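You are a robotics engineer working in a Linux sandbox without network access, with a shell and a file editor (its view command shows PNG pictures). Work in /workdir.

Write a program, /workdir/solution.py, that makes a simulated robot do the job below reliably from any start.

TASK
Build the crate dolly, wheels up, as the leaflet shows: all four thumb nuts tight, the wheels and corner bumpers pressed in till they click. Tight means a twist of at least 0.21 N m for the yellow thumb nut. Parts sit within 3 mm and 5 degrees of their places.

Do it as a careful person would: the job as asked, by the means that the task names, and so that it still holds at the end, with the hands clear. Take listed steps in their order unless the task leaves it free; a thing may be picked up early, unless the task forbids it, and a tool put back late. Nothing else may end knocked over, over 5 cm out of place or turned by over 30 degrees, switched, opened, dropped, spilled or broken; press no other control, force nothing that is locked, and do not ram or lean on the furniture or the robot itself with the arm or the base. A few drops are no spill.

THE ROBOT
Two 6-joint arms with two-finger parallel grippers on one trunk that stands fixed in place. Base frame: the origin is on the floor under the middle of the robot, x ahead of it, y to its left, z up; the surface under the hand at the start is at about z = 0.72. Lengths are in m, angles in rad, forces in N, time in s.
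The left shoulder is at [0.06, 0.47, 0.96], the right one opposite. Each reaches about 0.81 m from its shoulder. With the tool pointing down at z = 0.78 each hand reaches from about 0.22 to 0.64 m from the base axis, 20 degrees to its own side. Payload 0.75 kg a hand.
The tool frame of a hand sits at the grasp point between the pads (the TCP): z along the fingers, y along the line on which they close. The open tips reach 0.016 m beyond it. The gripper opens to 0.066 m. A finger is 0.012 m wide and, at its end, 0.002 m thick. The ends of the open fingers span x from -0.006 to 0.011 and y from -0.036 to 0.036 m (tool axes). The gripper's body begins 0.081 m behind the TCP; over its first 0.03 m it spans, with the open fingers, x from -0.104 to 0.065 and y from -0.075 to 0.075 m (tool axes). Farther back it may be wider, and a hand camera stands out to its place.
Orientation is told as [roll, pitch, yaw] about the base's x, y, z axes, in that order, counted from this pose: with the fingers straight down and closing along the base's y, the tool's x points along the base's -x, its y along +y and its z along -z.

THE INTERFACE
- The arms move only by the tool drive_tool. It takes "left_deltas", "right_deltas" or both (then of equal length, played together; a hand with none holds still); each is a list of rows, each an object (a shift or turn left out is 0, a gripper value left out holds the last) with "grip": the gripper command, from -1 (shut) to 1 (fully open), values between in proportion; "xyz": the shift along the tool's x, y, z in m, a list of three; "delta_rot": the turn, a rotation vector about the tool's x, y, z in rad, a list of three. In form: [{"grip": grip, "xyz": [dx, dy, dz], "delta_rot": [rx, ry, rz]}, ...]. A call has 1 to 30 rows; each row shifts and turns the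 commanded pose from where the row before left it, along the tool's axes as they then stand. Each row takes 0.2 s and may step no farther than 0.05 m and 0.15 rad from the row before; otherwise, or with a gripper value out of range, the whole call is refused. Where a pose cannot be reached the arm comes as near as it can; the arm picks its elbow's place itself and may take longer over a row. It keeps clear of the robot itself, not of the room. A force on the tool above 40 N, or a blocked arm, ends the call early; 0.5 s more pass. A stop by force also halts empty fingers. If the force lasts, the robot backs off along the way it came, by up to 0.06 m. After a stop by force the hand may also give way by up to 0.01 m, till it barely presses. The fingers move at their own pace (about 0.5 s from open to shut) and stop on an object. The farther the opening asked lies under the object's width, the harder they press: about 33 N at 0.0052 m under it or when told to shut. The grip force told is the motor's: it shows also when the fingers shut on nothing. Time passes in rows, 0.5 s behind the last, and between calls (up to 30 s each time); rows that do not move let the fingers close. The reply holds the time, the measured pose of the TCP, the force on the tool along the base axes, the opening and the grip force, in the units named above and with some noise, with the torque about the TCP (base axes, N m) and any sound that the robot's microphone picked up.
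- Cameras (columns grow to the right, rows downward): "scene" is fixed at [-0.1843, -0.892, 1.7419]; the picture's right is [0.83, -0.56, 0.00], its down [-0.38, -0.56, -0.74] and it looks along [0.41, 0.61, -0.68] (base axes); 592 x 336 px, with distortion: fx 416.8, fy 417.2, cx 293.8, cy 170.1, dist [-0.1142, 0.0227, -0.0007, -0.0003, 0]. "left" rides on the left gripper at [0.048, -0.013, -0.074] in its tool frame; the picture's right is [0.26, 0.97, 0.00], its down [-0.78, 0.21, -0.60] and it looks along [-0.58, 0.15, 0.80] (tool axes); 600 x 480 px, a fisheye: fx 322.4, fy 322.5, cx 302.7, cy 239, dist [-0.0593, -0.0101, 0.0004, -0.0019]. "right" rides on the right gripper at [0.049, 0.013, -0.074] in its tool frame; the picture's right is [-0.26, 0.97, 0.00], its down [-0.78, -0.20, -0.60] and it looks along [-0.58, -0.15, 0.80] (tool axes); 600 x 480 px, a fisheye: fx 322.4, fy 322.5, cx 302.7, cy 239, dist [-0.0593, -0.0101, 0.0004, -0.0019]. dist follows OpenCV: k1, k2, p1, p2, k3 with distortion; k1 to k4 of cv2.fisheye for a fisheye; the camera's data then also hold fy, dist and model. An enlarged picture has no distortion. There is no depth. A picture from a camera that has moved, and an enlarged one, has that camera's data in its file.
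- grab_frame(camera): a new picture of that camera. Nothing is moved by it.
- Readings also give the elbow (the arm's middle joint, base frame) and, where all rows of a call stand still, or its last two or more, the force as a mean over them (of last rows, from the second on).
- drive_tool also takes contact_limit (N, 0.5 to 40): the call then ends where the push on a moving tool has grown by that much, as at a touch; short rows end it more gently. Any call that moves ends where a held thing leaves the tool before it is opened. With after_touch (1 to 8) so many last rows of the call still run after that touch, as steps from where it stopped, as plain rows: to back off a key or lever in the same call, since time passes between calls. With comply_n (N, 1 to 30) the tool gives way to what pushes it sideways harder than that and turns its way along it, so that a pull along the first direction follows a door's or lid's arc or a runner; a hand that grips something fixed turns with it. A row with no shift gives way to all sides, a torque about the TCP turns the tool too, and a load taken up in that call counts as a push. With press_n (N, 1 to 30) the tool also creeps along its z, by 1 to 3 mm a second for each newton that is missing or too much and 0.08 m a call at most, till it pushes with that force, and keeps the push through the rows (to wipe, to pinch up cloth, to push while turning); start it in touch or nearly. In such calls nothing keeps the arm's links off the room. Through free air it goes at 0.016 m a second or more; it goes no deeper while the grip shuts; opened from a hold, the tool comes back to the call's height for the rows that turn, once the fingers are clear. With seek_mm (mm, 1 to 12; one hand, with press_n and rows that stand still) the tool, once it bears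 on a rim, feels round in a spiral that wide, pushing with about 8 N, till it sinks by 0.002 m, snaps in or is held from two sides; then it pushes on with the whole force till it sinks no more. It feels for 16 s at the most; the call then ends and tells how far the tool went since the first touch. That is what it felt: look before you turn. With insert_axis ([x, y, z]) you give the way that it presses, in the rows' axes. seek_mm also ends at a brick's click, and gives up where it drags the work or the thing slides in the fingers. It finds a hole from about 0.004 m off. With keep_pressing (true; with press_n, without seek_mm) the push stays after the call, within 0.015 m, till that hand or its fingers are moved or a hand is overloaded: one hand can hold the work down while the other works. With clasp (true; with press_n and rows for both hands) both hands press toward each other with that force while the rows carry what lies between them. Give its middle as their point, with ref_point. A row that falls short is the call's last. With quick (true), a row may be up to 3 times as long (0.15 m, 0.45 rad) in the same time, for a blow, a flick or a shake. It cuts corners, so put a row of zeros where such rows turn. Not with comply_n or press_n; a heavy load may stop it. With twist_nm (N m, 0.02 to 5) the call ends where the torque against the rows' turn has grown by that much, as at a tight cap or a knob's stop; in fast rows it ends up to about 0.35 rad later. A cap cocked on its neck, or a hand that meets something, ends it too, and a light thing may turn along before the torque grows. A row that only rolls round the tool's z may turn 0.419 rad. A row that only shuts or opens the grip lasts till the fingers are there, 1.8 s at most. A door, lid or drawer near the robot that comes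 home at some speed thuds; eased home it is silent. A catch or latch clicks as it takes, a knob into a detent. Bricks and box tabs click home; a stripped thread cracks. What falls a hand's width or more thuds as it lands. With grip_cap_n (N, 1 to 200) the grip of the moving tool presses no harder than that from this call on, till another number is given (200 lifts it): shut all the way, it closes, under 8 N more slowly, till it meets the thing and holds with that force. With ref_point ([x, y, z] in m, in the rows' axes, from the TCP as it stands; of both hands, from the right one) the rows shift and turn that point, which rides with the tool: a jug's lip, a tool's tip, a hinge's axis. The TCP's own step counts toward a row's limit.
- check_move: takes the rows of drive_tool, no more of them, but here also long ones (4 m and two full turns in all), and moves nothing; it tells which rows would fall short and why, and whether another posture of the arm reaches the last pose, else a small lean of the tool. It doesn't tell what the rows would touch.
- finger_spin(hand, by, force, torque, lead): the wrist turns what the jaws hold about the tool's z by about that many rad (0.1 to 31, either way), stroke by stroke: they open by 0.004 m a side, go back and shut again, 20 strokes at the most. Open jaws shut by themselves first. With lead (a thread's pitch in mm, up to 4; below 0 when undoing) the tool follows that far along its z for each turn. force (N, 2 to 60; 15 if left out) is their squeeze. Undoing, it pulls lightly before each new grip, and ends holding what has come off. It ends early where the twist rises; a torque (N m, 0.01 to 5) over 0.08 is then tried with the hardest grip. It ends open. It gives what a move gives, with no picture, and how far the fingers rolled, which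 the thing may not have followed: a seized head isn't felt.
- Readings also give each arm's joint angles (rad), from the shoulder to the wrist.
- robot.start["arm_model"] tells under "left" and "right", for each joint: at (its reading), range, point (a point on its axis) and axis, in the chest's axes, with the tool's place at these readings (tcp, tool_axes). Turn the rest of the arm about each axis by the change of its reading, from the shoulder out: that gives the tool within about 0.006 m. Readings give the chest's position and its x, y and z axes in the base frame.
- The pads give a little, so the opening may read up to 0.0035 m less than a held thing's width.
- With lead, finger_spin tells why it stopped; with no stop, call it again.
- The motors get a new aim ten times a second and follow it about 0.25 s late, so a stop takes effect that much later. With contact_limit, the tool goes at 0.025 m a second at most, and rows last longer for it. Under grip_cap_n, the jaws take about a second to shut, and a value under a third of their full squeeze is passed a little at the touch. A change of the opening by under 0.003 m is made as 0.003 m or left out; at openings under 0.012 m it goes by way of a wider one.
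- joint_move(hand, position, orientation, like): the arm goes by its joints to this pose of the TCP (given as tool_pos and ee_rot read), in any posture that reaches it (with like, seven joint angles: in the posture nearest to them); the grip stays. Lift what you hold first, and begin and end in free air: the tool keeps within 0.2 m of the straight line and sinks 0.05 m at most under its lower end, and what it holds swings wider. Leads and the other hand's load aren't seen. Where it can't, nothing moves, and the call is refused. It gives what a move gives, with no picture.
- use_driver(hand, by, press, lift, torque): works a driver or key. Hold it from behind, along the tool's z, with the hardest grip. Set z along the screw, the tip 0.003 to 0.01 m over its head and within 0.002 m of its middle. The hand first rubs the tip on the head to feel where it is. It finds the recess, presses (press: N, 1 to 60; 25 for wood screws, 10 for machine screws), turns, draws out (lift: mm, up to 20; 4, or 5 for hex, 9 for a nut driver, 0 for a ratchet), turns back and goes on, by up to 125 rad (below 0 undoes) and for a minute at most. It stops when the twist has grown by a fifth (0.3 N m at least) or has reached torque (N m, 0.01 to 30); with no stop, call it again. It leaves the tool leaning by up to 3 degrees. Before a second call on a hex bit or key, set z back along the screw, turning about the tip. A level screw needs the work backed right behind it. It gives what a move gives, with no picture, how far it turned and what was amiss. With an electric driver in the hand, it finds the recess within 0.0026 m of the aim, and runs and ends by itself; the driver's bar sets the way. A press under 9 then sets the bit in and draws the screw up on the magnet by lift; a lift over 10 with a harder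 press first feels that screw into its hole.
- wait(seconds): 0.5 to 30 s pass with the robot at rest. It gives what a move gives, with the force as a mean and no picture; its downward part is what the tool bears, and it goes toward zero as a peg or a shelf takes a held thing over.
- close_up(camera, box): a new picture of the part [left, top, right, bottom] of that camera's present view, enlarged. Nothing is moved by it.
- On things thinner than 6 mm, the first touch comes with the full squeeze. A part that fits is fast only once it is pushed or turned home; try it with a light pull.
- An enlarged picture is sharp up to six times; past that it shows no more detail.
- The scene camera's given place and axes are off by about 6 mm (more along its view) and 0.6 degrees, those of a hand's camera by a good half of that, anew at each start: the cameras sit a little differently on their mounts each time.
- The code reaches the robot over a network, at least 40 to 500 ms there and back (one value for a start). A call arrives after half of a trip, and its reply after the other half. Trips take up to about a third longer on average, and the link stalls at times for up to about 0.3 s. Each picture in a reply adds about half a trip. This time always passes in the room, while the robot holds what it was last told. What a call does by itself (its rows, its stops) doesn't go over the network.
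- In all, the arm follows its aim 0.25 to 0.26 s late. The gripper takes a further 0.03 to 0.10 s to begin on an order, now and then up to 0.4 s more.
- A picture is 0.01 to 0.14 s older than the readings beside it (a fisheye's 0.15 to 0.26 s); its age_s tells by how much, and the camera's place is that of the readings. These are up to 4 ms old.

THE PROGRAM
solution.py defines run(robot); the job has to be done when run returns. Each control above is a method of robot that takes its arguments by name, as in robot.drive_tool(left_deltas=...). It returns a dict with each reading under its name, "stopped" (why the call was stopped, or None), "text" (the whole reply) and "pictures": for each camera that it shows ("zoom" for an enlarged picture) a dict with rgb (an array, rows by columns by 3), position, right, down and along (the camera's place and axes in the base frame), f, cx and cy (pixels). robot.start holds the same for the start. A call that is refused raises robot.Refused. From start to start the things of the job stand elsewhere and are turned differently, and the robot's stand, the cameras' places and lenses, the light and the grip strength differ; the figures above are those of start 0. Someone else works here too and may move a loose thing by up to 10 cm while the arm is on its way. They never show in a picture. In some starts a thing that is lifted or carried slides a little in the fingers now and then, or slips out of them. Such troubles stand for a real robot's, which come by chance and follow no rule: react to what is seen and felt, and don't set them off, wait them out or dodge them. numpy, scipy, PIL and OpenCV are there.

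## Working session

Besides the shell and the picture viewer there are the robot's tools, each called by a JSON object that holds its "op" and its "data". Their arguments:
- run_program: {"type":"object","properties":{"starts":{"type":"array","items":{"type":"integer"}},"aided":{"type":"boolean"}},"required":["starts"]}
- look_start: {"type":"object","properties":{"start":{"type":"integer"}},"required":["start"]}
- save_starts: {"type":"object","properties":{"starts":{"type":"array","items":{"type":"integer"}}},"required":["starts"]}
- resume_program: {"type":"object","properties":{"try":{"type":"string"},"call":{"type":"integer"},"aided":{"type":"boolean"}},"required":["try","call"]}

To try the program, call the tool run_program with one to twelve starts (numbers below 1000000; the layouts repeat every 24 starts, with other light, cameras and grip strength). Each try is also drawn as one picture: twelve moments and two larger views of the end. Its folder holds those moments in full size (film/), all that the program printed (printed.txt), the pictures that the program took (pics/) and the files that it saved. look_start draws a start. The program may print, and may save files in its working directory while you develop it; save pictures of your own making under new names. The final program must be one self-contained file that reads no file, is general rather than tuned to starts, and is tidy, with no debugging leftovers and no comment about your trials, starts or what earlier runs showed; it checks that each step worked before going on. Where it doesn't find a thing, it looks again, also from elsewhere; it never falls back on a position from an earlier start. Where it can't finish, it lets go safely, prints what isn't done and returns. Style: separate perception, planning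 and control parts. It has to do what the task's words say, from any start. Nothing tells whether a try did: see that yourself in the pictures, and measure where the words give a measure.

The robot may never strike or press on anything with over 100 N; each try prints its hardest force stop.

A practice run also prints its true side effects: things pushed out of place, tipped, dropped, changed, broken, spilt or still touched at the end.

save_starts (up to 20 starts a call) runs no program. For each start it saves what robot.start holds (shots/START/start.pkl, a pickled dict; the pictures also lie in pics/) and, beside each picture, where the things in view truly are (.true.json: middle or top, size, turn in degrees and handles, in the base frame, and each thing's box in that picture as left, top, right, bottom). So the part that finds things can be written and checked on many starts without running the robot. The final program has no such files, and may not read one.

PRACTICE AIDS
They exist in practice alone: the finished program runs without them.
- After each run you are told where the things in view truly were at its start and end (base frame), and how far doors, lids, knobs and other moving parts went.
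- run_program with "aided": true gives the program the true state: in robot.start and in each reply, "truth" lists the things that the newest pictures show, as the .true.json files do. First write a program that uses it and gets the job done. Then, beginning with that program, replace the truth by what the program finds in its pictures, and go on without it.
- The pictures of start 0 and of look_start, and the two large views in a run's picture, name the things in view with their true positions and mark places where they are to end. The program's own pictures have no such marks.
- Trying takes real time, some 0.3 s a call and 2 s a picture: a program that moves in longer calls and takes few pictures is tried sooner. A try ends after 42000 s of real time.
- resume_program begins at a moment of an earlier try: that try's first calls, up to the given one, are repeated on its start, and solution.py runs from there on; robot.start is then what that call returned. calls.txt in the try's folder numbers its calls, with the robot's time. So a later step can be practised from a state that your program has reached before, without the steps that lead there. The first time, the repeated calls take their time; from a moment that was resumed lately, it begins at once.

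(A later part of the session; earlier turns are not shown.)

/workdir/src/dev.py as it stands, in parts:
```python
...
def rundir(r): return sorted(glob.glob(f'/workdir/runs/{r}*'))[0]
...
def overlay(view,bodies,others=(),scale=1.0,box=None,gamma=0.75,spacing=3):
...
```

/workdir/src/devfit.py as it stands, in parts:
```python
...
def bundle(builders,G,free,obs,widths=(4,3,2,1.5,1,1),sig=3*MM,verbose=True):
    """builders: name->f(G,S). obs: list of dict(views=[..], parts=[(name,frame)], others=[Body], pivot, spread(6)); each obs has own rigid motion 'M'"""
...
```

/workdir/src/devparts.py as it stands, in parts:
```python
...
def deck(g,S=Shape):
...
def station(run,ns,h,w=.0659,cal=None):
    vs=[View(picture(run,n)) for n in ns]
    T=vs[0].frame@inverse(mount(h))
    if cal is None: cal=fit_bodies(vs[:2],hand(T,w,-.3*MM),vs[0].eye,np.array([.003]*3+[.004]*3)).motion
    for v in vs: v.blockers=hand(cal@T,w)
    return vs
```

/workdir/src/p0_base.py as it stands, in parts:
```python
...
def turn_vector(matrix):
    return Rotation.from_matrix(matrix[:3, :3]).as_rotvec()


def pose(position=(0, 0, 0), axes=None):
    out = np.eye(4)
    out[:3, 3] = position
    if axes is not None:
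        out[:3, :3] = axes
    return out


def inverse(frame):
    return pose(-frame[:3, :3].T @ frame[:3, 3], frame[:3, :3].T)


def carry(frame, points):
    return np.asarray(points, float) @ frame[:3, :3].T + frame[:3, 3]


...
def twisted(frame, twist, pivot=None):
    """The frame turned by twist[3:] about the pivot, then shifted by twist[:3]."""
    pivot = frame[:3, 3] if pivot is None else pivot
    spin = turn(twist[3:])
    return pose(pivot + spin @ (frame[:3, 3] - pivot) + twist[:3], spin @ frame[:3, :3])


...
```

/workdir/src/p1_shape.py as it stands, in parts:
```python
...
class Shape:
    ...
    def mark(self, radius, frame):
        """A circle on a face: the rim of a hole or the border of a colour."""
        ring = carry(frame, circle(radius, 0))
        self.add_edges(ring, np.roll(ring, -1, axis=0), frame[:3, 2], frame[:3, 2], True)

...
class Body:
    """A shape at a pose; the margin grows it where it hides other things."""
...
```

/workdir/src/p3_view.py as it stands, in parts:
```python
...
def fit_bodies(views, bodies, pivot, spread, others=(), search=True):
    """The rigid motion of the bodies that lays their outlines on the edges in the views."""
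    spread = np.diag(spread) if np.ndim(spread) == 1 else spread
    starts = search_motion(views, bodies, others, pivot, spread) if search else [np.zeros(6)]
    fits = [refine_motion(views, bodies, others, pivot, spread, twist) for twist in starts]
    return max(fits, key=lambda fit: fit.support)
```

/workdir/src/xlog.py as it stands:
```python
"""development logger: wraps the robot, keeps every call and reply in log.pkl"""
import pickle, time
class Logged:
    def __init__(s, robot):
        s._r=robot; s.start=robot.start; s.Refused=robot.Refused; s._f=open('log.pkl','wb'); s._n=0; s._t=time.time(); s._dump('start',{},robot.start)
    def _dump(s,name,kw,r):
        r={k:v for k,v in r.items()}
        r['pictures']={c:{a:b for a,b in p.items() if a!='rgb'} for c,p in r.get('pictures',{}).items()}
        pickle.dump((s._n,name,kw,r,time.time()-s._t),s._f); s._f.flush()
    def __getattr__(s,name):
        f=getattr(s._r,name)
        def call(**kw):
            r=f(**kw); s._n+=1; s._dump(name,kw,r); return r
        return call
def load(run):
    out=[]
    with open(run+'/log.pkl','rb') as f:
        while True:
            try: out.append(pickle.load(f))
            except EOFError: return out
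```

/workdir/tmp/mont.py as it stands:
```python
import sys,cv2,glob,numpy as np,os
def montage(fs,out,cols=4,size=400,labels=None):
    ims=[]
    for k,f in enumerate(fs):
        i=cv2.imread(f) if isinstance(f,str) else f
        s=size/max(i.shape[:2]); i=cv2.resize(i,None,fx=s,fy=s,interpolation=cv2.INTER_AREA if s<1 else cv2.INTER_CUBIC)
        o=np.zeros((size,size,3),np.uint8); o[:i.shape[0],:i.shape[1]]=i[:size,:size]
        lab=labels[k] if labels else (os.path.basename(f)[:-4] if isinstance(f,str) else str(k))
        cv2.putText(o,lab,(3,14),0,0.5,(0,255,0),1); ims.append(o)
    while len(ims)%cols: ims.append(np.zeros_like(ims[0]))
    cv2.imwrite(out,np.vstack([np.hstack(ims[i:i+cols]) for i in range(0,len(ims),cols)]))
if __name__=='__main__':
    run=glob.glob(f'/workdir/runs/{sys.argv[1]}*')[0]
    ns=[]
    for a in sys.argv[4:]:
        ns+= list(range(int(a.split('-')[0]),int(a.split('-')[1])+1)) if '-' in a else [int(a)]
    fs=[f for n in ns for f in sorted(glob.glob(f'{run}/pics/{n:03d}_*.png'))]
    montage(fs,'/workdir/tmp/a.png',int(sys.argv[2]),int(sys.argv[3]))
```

View /workdir/tmp/a.png

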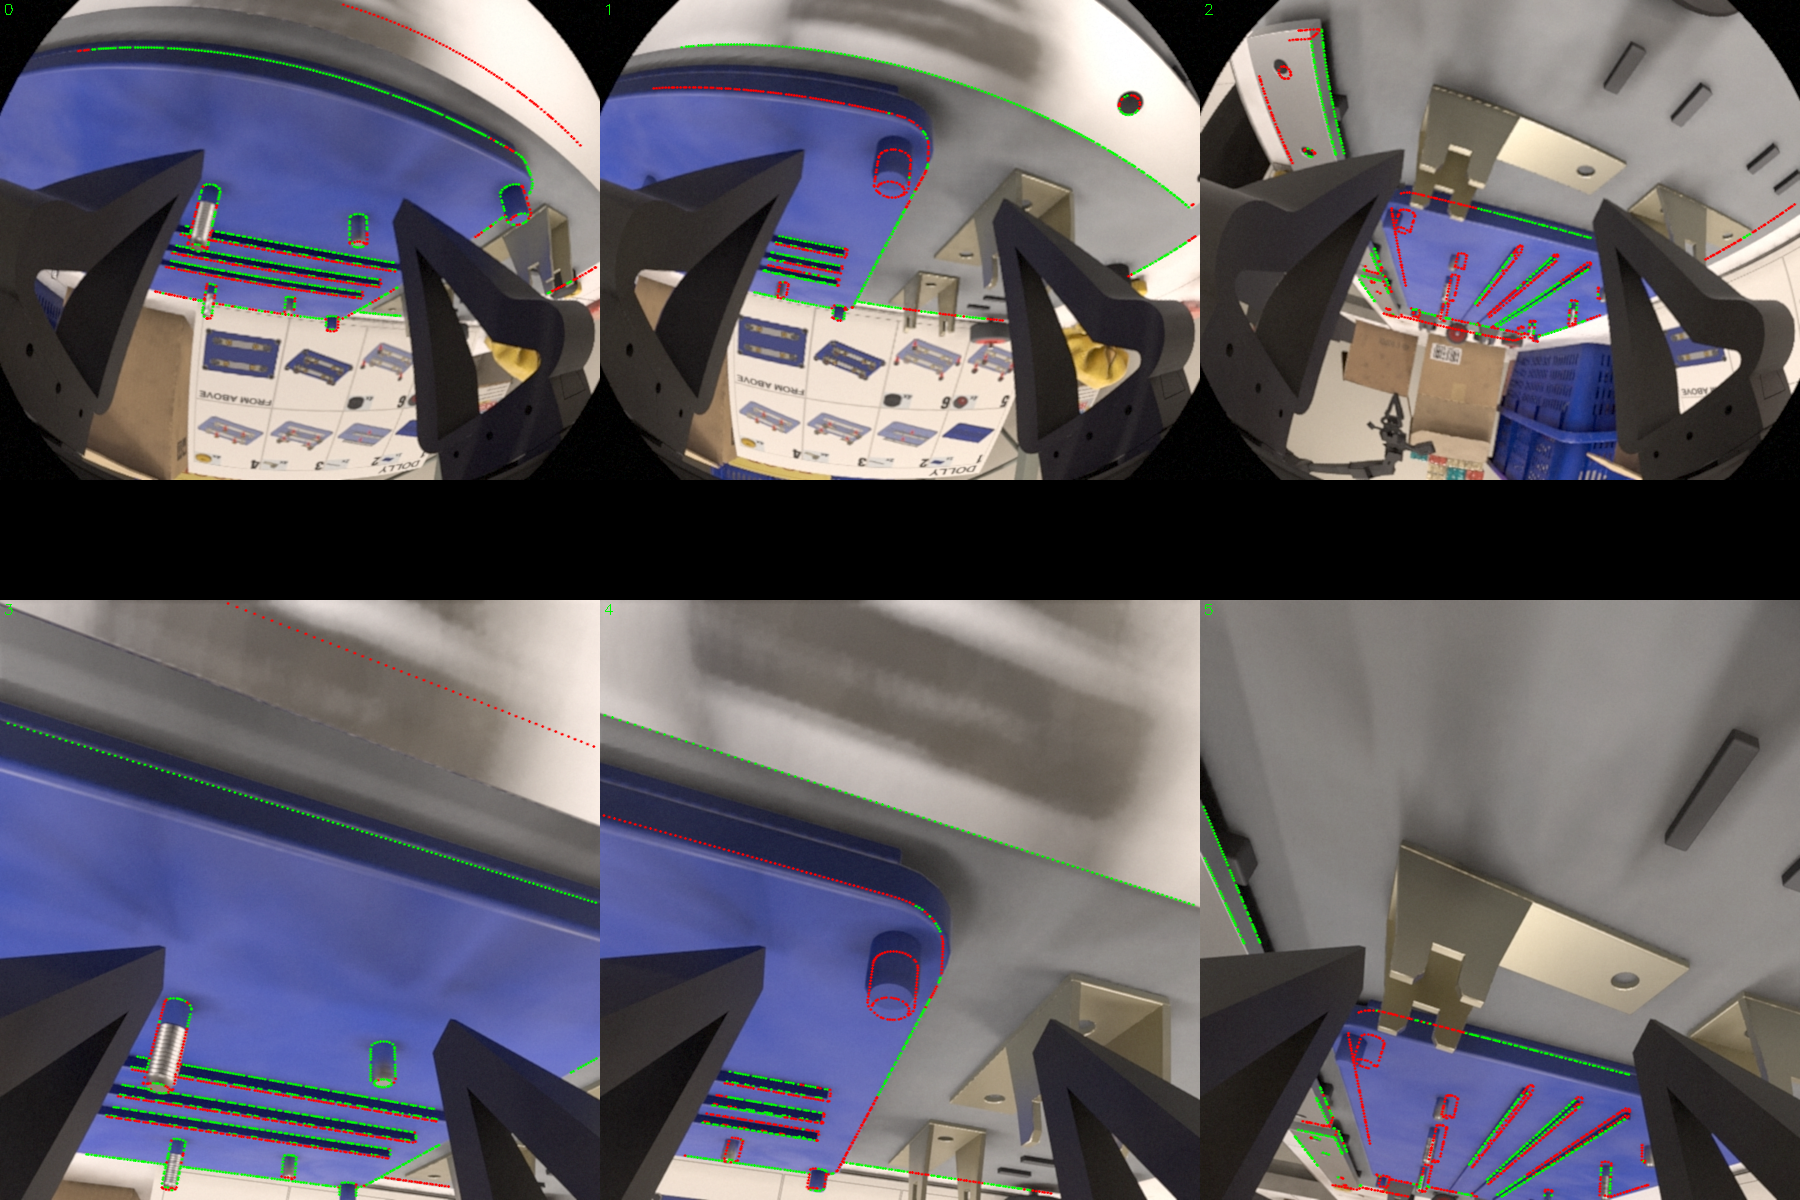

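```bash
cd /workdir; cat > tmp/g8.py <<'EOF'
import sys; sys.path.insert(0,'/workdir/src')
from devparts import *
import pickle
np.set_printoptions(precision=1,suppress=True,linewidth=200)
def mv(s,d):
    s.edges[:,:3]+=d
    for so in s.solids: so.planes[:,3]-=so.planes[:,:3]@d; so.centre=so.centre+d
    return s
def brace2(g,S=Shape):
    s=S()
    for cy in (g['by1'],g['by2']):
        s.box((g['bx']-g['bw'],cy-g['bl'],g['bz']-.008),(g['bx']+g['bw'],cy+g['bl'],g['bz']))
        for y in (-g['h2'],-g['h1'],g['h1'],g['h2']): s.mark(g['bhole'],pose((g['bx'],cy+y,g['bz'])))
    return s
def mat2(g,S=Shape):
    s=S(); s.box((g['mx0'],g['my0'],g['mz']-.006),(g['mx1'],g['my1'],g['mz'])); return s
B={'deck':deck,'brace':brace2,'mat':mat2}
G,Ms=pickle.load(open('tmp/G2.pkl','rb'))
G.update({k:v*MM for k,v in dict(c=1.5,t=10,Z=740.3,bx=307,by1=142,by2=-202,bz=744,bw=20,bl=155,h1=72,h2=135.4,mz=726).items()})
parts=[('deck',np.eye(4))]
obs=[]
for ns in ((4,6,7),(11,12,13),(16,17,18),(26,27,29),(63,64),(32,33,34),(38,39),(46,47)):
    vs=station('006',ns,'left'); obs.append(dict(views=vs,parts=parts,pivot=vs[0].eye,spread=[.02]*3+[.05]*3))
rng=np.random.default_rng(0)
D=deck(G)
for i,o in enumerate(obs):
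    res=[]
    for k in range(1 if i<5 else 10):
        M0=inverse(twisted(np.eye(4),np.r_[.012,.005,-.003,0,.015,.018]+rng.standard_normal(6)*np.r_[.004,.004,.006,.01,.01,.01],o['pivot'])) if i>=5 else Ms[i]
        f=fit_bodies(o['views'][:2],[Body(D,M0)],o['pivot'],np.array([.003]*3+[.012]*3)); res.append((f.support,k,f.motion@M0))
    o['M']=max(res)[2]
fr='hx hy r c t ribx ribw ribl ribh row studr studh studc study pinr pinh pinc pegr pegh pegc pegx pegy'.split()
G=bundle(B,G,fr,obs,widths=(4,3,2,1.5,1,1),sig=.003)
for o in obs: print(np.r_[(carry(inverse(o['M']),o['pivot'])-o['pivot'])*1000,-turn_vector(o['M'])/DEG])
for o in obs: o['parts']=parts+[('brace',np.eye(4)),('mat',np.eye(4))]
pickle.dump((G,[o['M'] for o in obs]),open('tmp/G3.pkl','wb'))
S={nm:B[nm](G,Shape) for nm in B}
montage([overlay(obs[i]['views'][k],[Body(S[nm],obs[i]['M']) for nm in S]) for i,k in ((0,1),(2,0),(3,0),(5,0),(6,0),(7,0))],'tmp/a.png',3,600)
EOF
python3 tmp/g8.py
```

```text
hx=124.66(0.17) hy=200.18(0.09) r=16.33(0.10) c=1.25(0.07) t=10.69(0.08) ribx=27.93(0.04) ribw=1.02(0.01) ribl=180.29(0.09) ribh=3.95(0.02) row=65.94(0.09) studr=3.78(0.02) studh=25.96(0.06) studc=0.71(0.02) study=72.42(0.09) pinr=3.73(0.01) pinh=12.37(0.06) pinc=1.05(0.02) pegr=5.67(0.02) pegh=12.81(0.06) pegc=1.19(0.03) pegx=111.94(0.15) pegy=187.40(0.08)
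support 0.46 0.51 0.44 0.46 0.43 0.44 0.49 0.41 rms 0.41201396746246893
[10.9 -0.5  4.3  0.6  2.9  0.5]
[ 3.6  5.2 -0.2 -0.3  1.6  0.6]
[ 2.9  6.  -1.4 -0.5  1.6  1.1]
[ 4.6  5.8 -2.7  0.3  1.9  0.5]
[11.1 -1.3 -5.2 -0.6  0.8  0.4]
[15.3  6.  -3.2  0.9  0.8  1. ]
[16.6  6.1 -2.5  1.2  0.3  1.2]
[16.7 -0.7 -0.8 -1.6  0.9  0.6]
```

View /workdir/tmp/a.png

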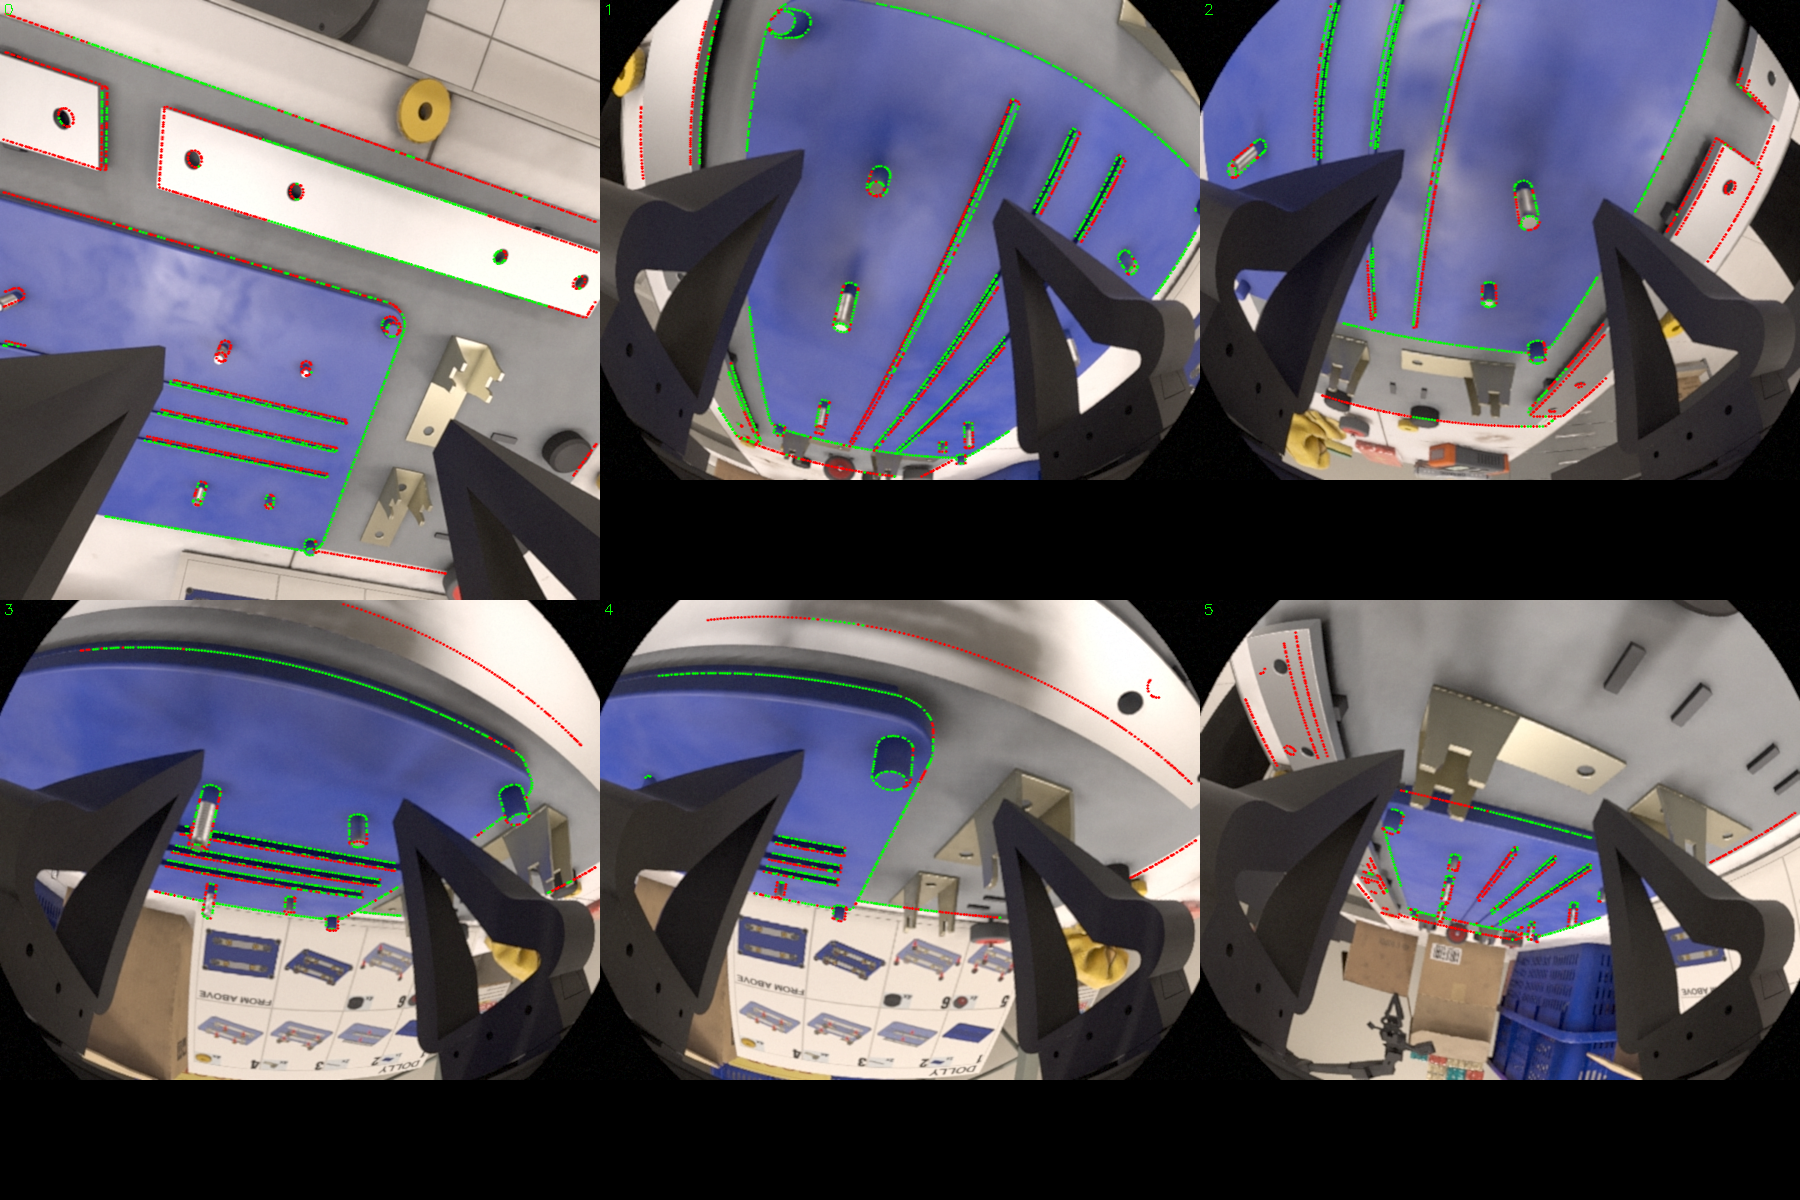

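```bash
cd /workdir; ls runs/006_start0/film; python3 - <<'EOF'
import sys; sys.path.insert(0,'/workdir/src')
from devparts import *
import xlog
for e in xlog.load(rundir('006')):
    if e[1]=='joint_move' and e[2]['hand']=='left': print(e[0],e[2]['position'],e[2]['orientation'],e[3]['left_tool_pos'],e[3]['left_ee_rot'],e[3]['left_contact_force'],e[3]['stopped'])
fs=sorted(glob.glob('runs/006_start0/film/*.png')); print(cv2.imread(fs[0]).shape)
EOF
```

```text
00_0s.png
01_6s.png
02_11s.png
03_16s.png
04_21s.png
05_29s.png
06_41s.png
07_46s.png
08_52s.png
09_59s.png
10_64s.png
11_67s.png
7 [0.45, 0.07, 0.85] [0, 0, 0] [0.4469, 0.0759, 0.8419] [0.016, 0.018, 0.002] [-9.8, 10.4, 1.0] None
12 [0.43, 0.1, 0.8] [0, 0, -1.57] [0.4241, 0.1043, 0.7806] [-0.028, 0.03, -1.567] [10.6, -11.2, -4.6] None
20 [0.43, 0.02, 0.8] [0, 0, 1.57] [0.4284, 0.0244, 0.7914] [0.016, -0.015, 1.564] [-11.7, 13.4, 1.6] None
25 [0.37, 0.06, 0.79] [0, -0.5, 0] [0.3672, 0.0658, 0.7721] [0.035, -0.479, -0.003] [5.0, -9.7, -4.7] None
30 [0.36, 0.15, 0.78] [0, -0.5, 0] [0.3564, 0.1539, 0.7678] [0.029, -0.485, -0.007] [4.1, -7.1, -5.6] None
35 [0.4, 0.2, 0.85] [0, 0, 0] [0.3939, 0.2046, 0.833] [0.028, 0.028, -0.002] [0.5, -0.4, -5.9] None
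37 [0.41, 0.27, 0.79] [0, -0.5, -1.57] [0.4076, 0.27, 0.7858] [-0.016, -0.494, -1.566] [3.9, -1.4, 0.5] None
42 [0.42, 0.228, 0.8] [0, 0, 0] [0.4158, 0.232, 0.7945] [0.005, 0.014, -0.002] [-7.3, 5.4, 1.5] None
47 [0.307, 0.142, 0.8] [0, 0, -1.57] [0.3038, 0.1464, 0.7879] [-0.017, 0.026, -1.56] [5.6, -7.8, -3.8] None
52 [0.35, 0.25, 0.95] [0, 0, 0] [0.35, 0.2491, 0.941] [0.016, 0.012, -0.002] [7.8, -5.8, -2.1] None
(400, 640, 3)
```

View /workdir/runs/006_start0/film.png

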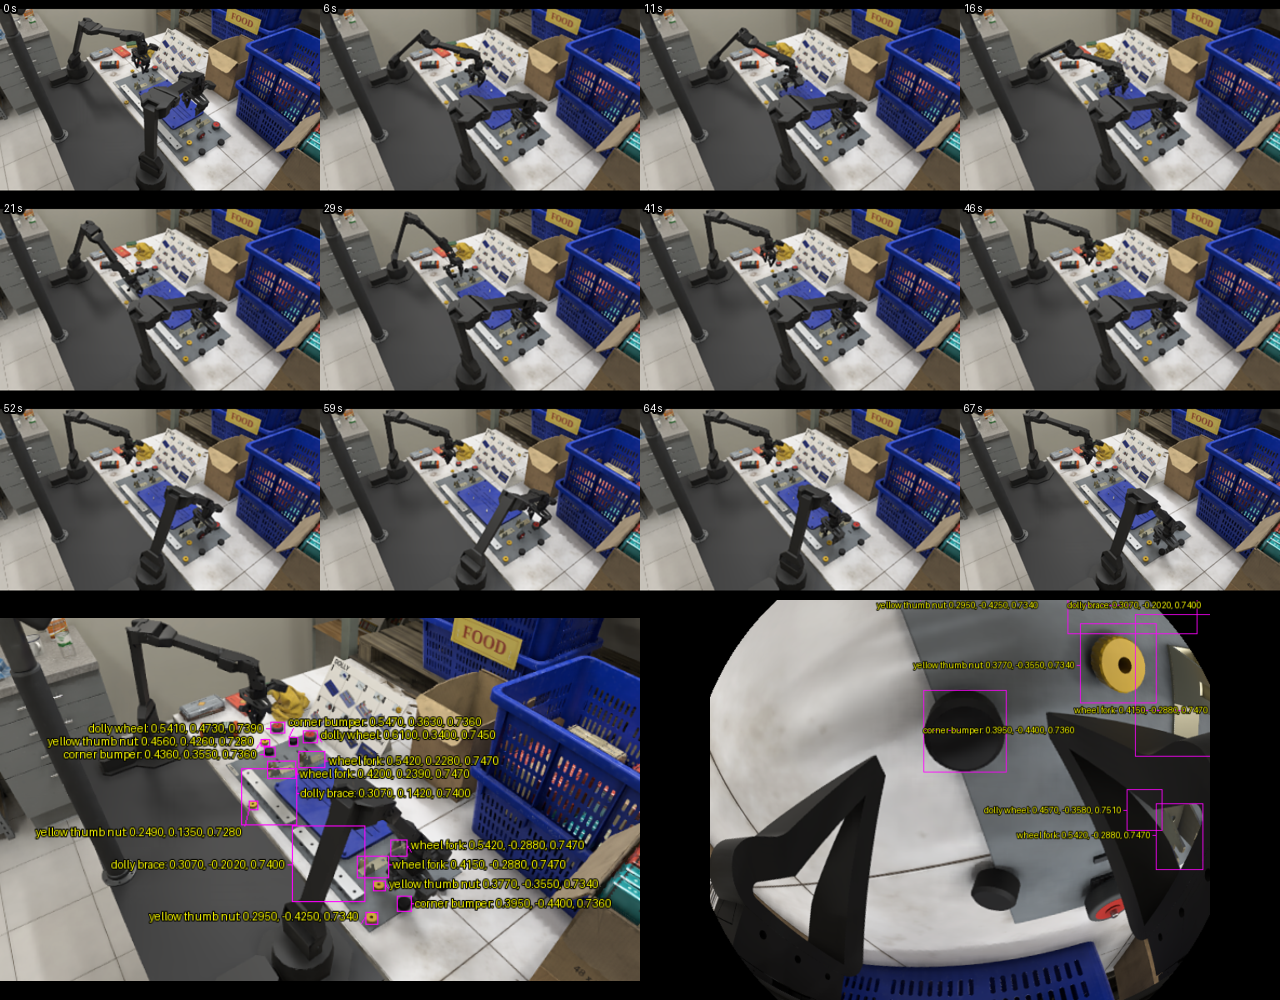

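```bash
cd /workdir; cat > solution.py <<'EOF'
import sys; sys.path.insert(0,'/workdir/src')
import numpy as np
from xlog import Logged
def run(robot):
    robot=Logged(robot)
    def go(h,p,o):
        robot.joint_move(hand=h,position=p,orientation=o)
    def show(r): print(r['left_tool_pos'],r['left_contact_force'],r['stopped'])
    go('right',[0.45,-0.2,0.95],[0,0,0])
    robot.drive_tool(left_deltas=[{"grip":-1}])
    go('left',[0.435,0.04,0.84],[0,0,0])
    robot.grab_frame(camera='right')
    show(robot.drive_tool(left_deltas=[{"xyz":[0,0,0.01]}]*6+[{}]*2))
    robot.grab_frame(camera='left')
    for k in range(5): show(robot.drive_tool(left_deltas=[{"xyz":[0.002,0,0]}]*5))
    robot.grab_frame(camera='left')
    show(robot.drive_tool(left_deltas=[{"xyz":[-0.01,0,0]}]+[{"xyz":[0,0,-0.02]}]*5))
    robot.grab_frame(camera='right')
    go('left',[0.40,0.2,0.9],[0,-0.8,-0.6])
    robot.drive_tool(left_deltas=[{"grip":1}])
    go('right',[0.40,-0.1,0.9],[0,-0.8,1.2])
    robot.close_up(camera='right',box=[150,30,450,330])
    robot.close_up(camera='scene',box=[220,50,320,150])
EOF
```

```text
(no output)
```

{"op": "run_program", "data": {"starts": [0]}}

```text
start 0: the program ran to its end; ended at 24 s after 19 calls; force stops 0; side effects: none; picture: runs/007_start0/film.png
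truly, at the start (base frame, m): dolly brace middle [0.307, 0.142, 0.74], turned -90.0 degrees; dolly brace middle [0.307, -0.202, 0.74], turned -90.0 degrees; wheel fork middle [0.415, 0.228, 0.747], turned -90.0 degrees; wheel fork middle [0.542, 0.228, 0.747], turned -90.0 degrees; wheel fork middle [0.415, -0.288, 0.747], turned -90.0 degrees; wheel fork middle [0.542, -0.288, 0.747], turned -90.0 degrees; yellow thumb nut middle [0.249, 0.135, 0.728], turned 79.0 degrees; dolly wheel middle [0.541, 0.473, 0.739], turned 72.0 degrees; corner bumper middle [0.436, 0.355, 0.736], turned -78.0 degrees; yellow thumb nut middle [0.456, 0.426, 0.728], turned 94.0 degrees; dolly wheel middle [0.61, 0.34, 0.745], turned -20.0 degrees; corner bumper middle [0.547, 0.363, 0.736], turned -90.0 degrees; yellow thumb nut middle [0.377, -0.355, 0.734], turned -90.0 degrees; dolly wheel middle [0.457, -0.358, 0.751], turned -90.0 degrees; corner bumper middle [0.395, -0.44, 0.736], turned 124.0 degrees; yellow thumb nut middle [0.295, -0.425, 0.734], turned 109.0 degrees
truly, at the end (base frame, m): dolly brace middle [0.307, 0.142, 0.74], turned -90.0 degrees; dolly brace middle [0.307, -0.202, 0.74], turned -90.0 degrees; wheel fork middle [0.415, 0.228, 0.747], turned -90.0 degrees; wheel fork middle [0.542, 0.228, 0.747], turned -90.0 degrees; wheel fork middle [0.415, -0.288, 0.747], turned -90.0 degrees; wheel fork middle [0.542, -0.288, 0.747], turned -90.0 degrees; yellow thumb nut middle [0.249, 0.135, 0.728], turned 79.0 degrees; dolly wheel middle [0.541, 0.473, 0.739], turned 72.0 degrees; corner bumper middle [0.436, 0.355, 0.736], turned -78.0 degrees; yellow thumb nut middle [0.456, 0.426, 0.728], turned 94.0 degrees; dolly wheel middle [0.61, 0.34, 0.745],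 turned -20.0 degrees; corner bumper middle [0.547, 0.363, 0.736], turned -90.0 degrees; yellow thumb nut middle [0.377, -0.355, 0.734], turned -90.0 degrees; dolly wheel middle [0.457, -0.358, 0.751], turned -90.0 degrees; corner bumper middle [0.395, -0.44, 0.736], turned 124.0 degrees; yellow thumb nut middle [0.295, -0.425, 0.734], turned 109.0 degrees
[0.4341, 0.0418, 0.7753] [1.4, -0.6, 3.6] None
[0.4281, 0.0469, 0.7653] [14.7, -14.9, -0.4] None
[0.4156, 0.0507, 0.7589] [12.7, -13.4, -5.1] None
[0.407, 0.0524, 0.759] [12.5, -11.5, -4.8] None
[0.3913, 0.0475, 0.7589] [10.6, -13.4, -5.1] None
[0.3823, 0.0482, 0.7589] [11.5, -13.9, -4.6] None
[0.3907, 0.0459, 0.8544] [0.4, -0.7, -5.7] None
```

```bash
cd /workdir; python3 tmp/mont.py 007 3 600 1-40
```

```text
(no output)
```

View /workdir/tmp/a.png

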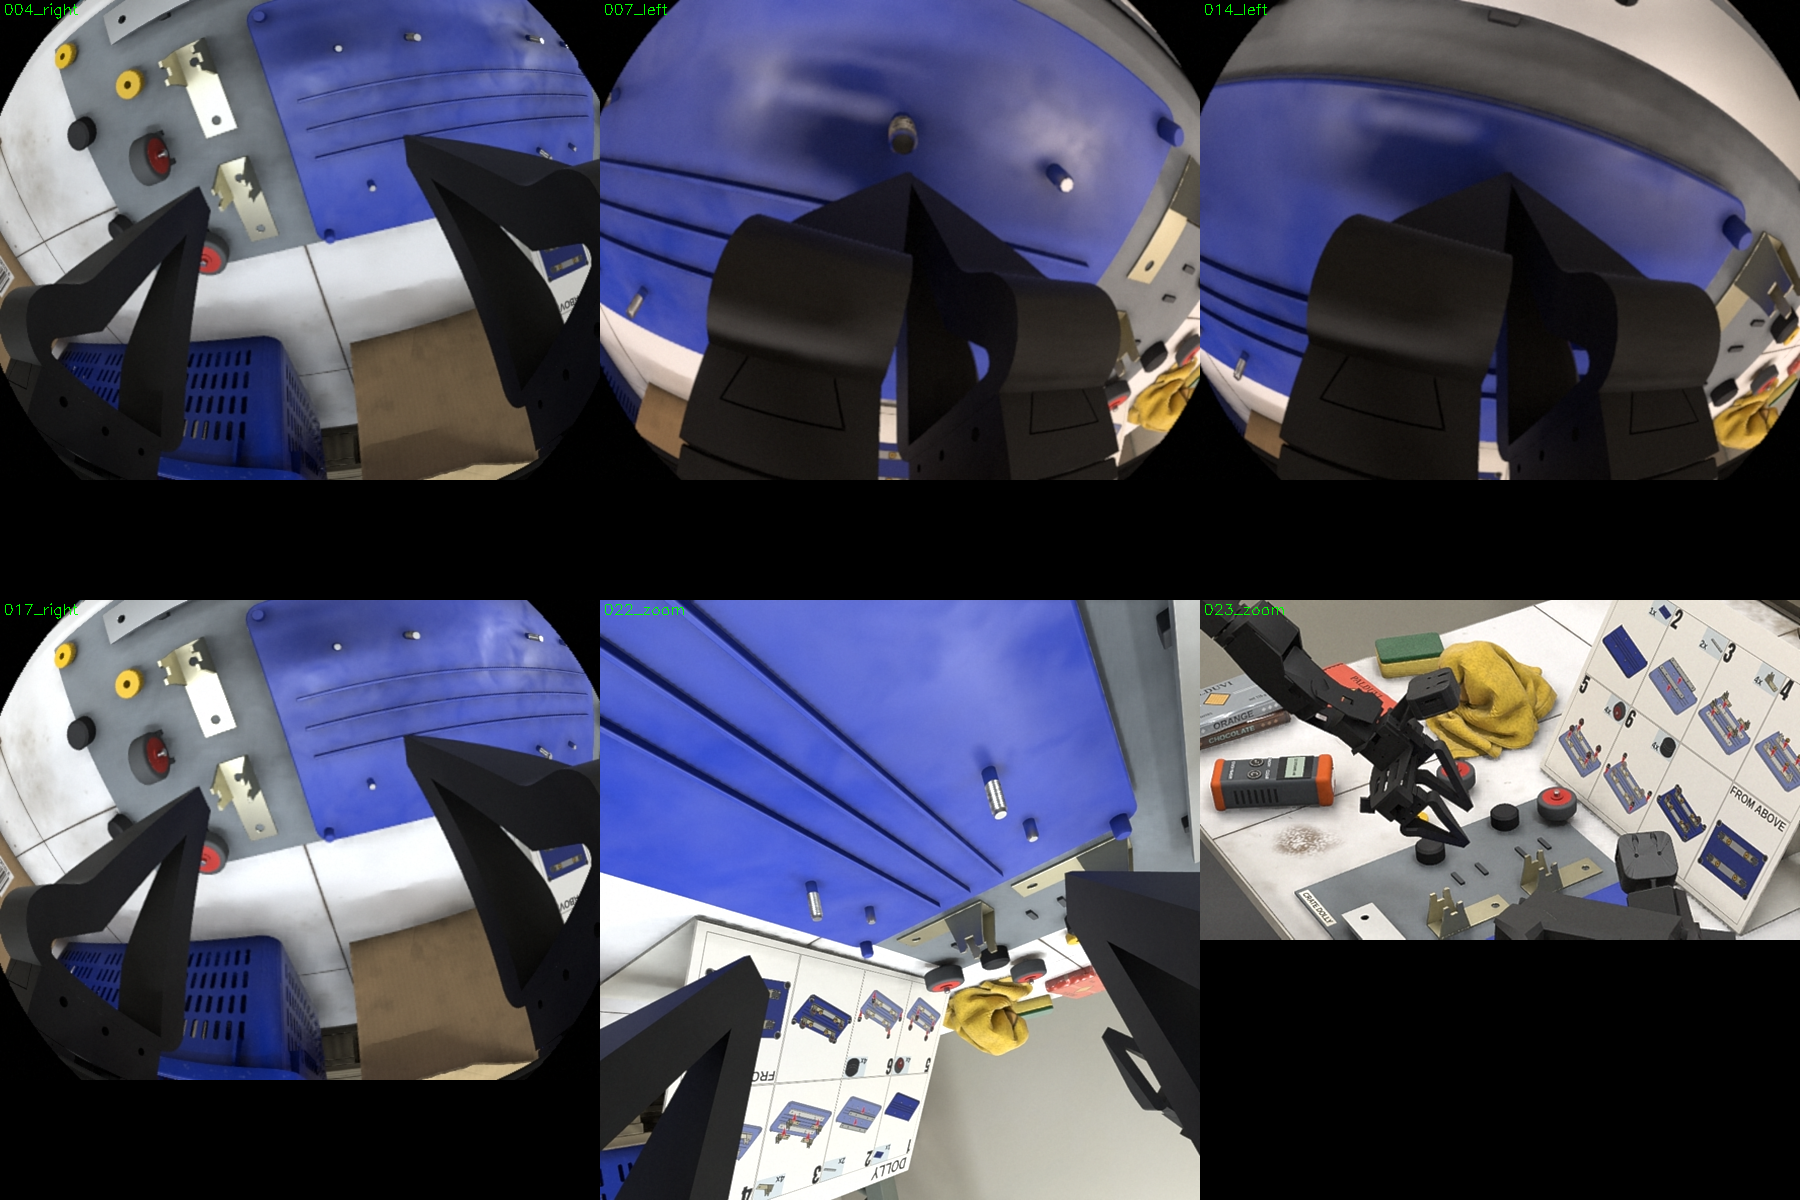

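```bash
cd /workdir; cat > solution.py <<'EOF'
import sys; sys.path.insert(0,'/workdir/src')
import numpy as np
from xlog import Logged
def run(robot):
    robot=Logged(robot)
    def go(h,p,o):
        robot.joint_move(hand=h,position=p,orientation=o)
    def show(r): print(r['left_tool_pos'],r['left_contact_force'],r['left_width'],r['stopped'])
    go('right',[0.45,-0.2,0.95],[0,0,0])
    go('left',[0.413,0.04,0.84],[0,0,0])
    robot.grab_frame(camera='right')
    show(robot.drive_tool(left_deltas=[{"xyz":[0,0,0.0108]}]*6+[{}]*2))
    show(robot.drive_tool(left_deltas=[{"grip":-1}]))
    robot.grab_frame(camera='left')
    for k in range(3): show(robot.drive_tool(left_deltas=[{"xyz":[0.002,0.001,0]}]*5))
    robot.grab_frame(camera='left')
    robot.grab_frame(camera='right')
EOF
```

```text
(no output)
```

{"op": "run_program", "data": {"starts": [0]}}

```text
start 0: the program ran to its end; ended at 12 s after 11 calls; force stops 0; side effects: dolly deck is still touched; picture: runs/008_start0/film.png
truly, at the start (base frame, m): dolly brace middle [0.307, 0.142, 0.74], turned -90.0 degrees; dolly brace middle [0.307, -0.202, 0.74], turned -90.0 degrees; wheel fork middle [0.415, 0.228, 0.747], turned -90.0 degrees; wheel fork middle [0.542, 0.228, 0.747], turned -90.0 degrees; wheel fork middle [0.415, -0.288, 0.747], turned -90.0 degrees; wheel fork middle [0.542, -0.288, 0.747], turned -90.0 degrees; yellow thumb nut middle [0.249, 0.135, 0.728], turned 79.0 degrees; dolly wheel middle [0.541, 0.473, 0.739], turned 72.0 degrees; corner bumper middle [0.436, 0.355, 0.736], turned -78.0 degrees; yellow thumb nut middle [0.456, 0.426, 0.728], turned 94.0 degrees; dolly wheel middle [0.61, 0.34, 0.745], turned -20.0 degrees; corner bumper middle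 [0.547, 0.363, 0.736], turned -90.0 degrees; yellow thumb nut middle [0.377, -0.355, 0.734], turned -90.0 degrees; dolly wheel middle [0.457, -0.358, 0.751], turned -90.0 degrees; corner bumper middle [0.395, -0.44, 0.736], turned 124.0 degrees; yellow thumb nut middle [0.295, -0.425, 0.734], turned 109.0 degrees
truly, at the end (base frame, m): dolly brace middle [0.307, 0.142, 0.74], turned -90.0 degrees; dolly brace middle [0.307, -0.202, 0.74], turned -90.0 degrees; wheel fork middle [0.415, 0.228, 0.747], turned -90.0 degrees; wheel fork middle [0.542, 0.228, 0.747], turned -90.0 degrees; wheel fork middle [0.415, -0.288, 0.747], turned -90.0 degrees; wheel fork middle [0.542, -0.288, 0.747], turned -90.0 degrees; yellow thumb nut middle [0.249, 0.135, 0.728], turned 79.0 degrees; dolly wheel middle [0.541, 0.473, 0.739], turned 72.0 degrees; corner bumper middle [0.436, 0.355, 0.736], turned -78.0 degrees; yellow thumb nut middle [0.456, 0.426, 0.728], turned 94.0 degrees; dolly wheel middle [0.61, 0.34, 0.745], turned -20.0 degrees; corner bumper middle [0.547, 0.363, 0.736], turned -90.0 degrees; yellow thumb nut middle [0.377, -0.355, 0.734], turned -90.0 degrees; dolly wheel middle [0.457, -0.358, 0.751], turned -90.0 degrees; corner bumper middle [0.395, -0.44, 0.736], turned 124.0 degrees; yellow thumb nut middle [0.295, -0.425, 0.734], turned 109.0 degrees
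[0.4113, 0.0421, 0.7703] [-1.2, 1.0, 3.9] 0.0659 None
[0.4097, 0.0422, 0.7681] [-3.8, 5.4, 3.1] 0.0067 None
[0.4059, 0.0459, 0.7682] [13.1, -14.6, 1.8] 0.0066 None
[0.3979, 0.0525, 0.7678] [12.6, -12.9, 2.2] 0.0064 None
[0.3895, 0.0586, 0.768] [12.2, -12.9, 1.6] 0.0063 None
```

```bash
cd /workdir; python3 tmp/mont.py 008 4 450 1-40
```

```text
(no output)
```

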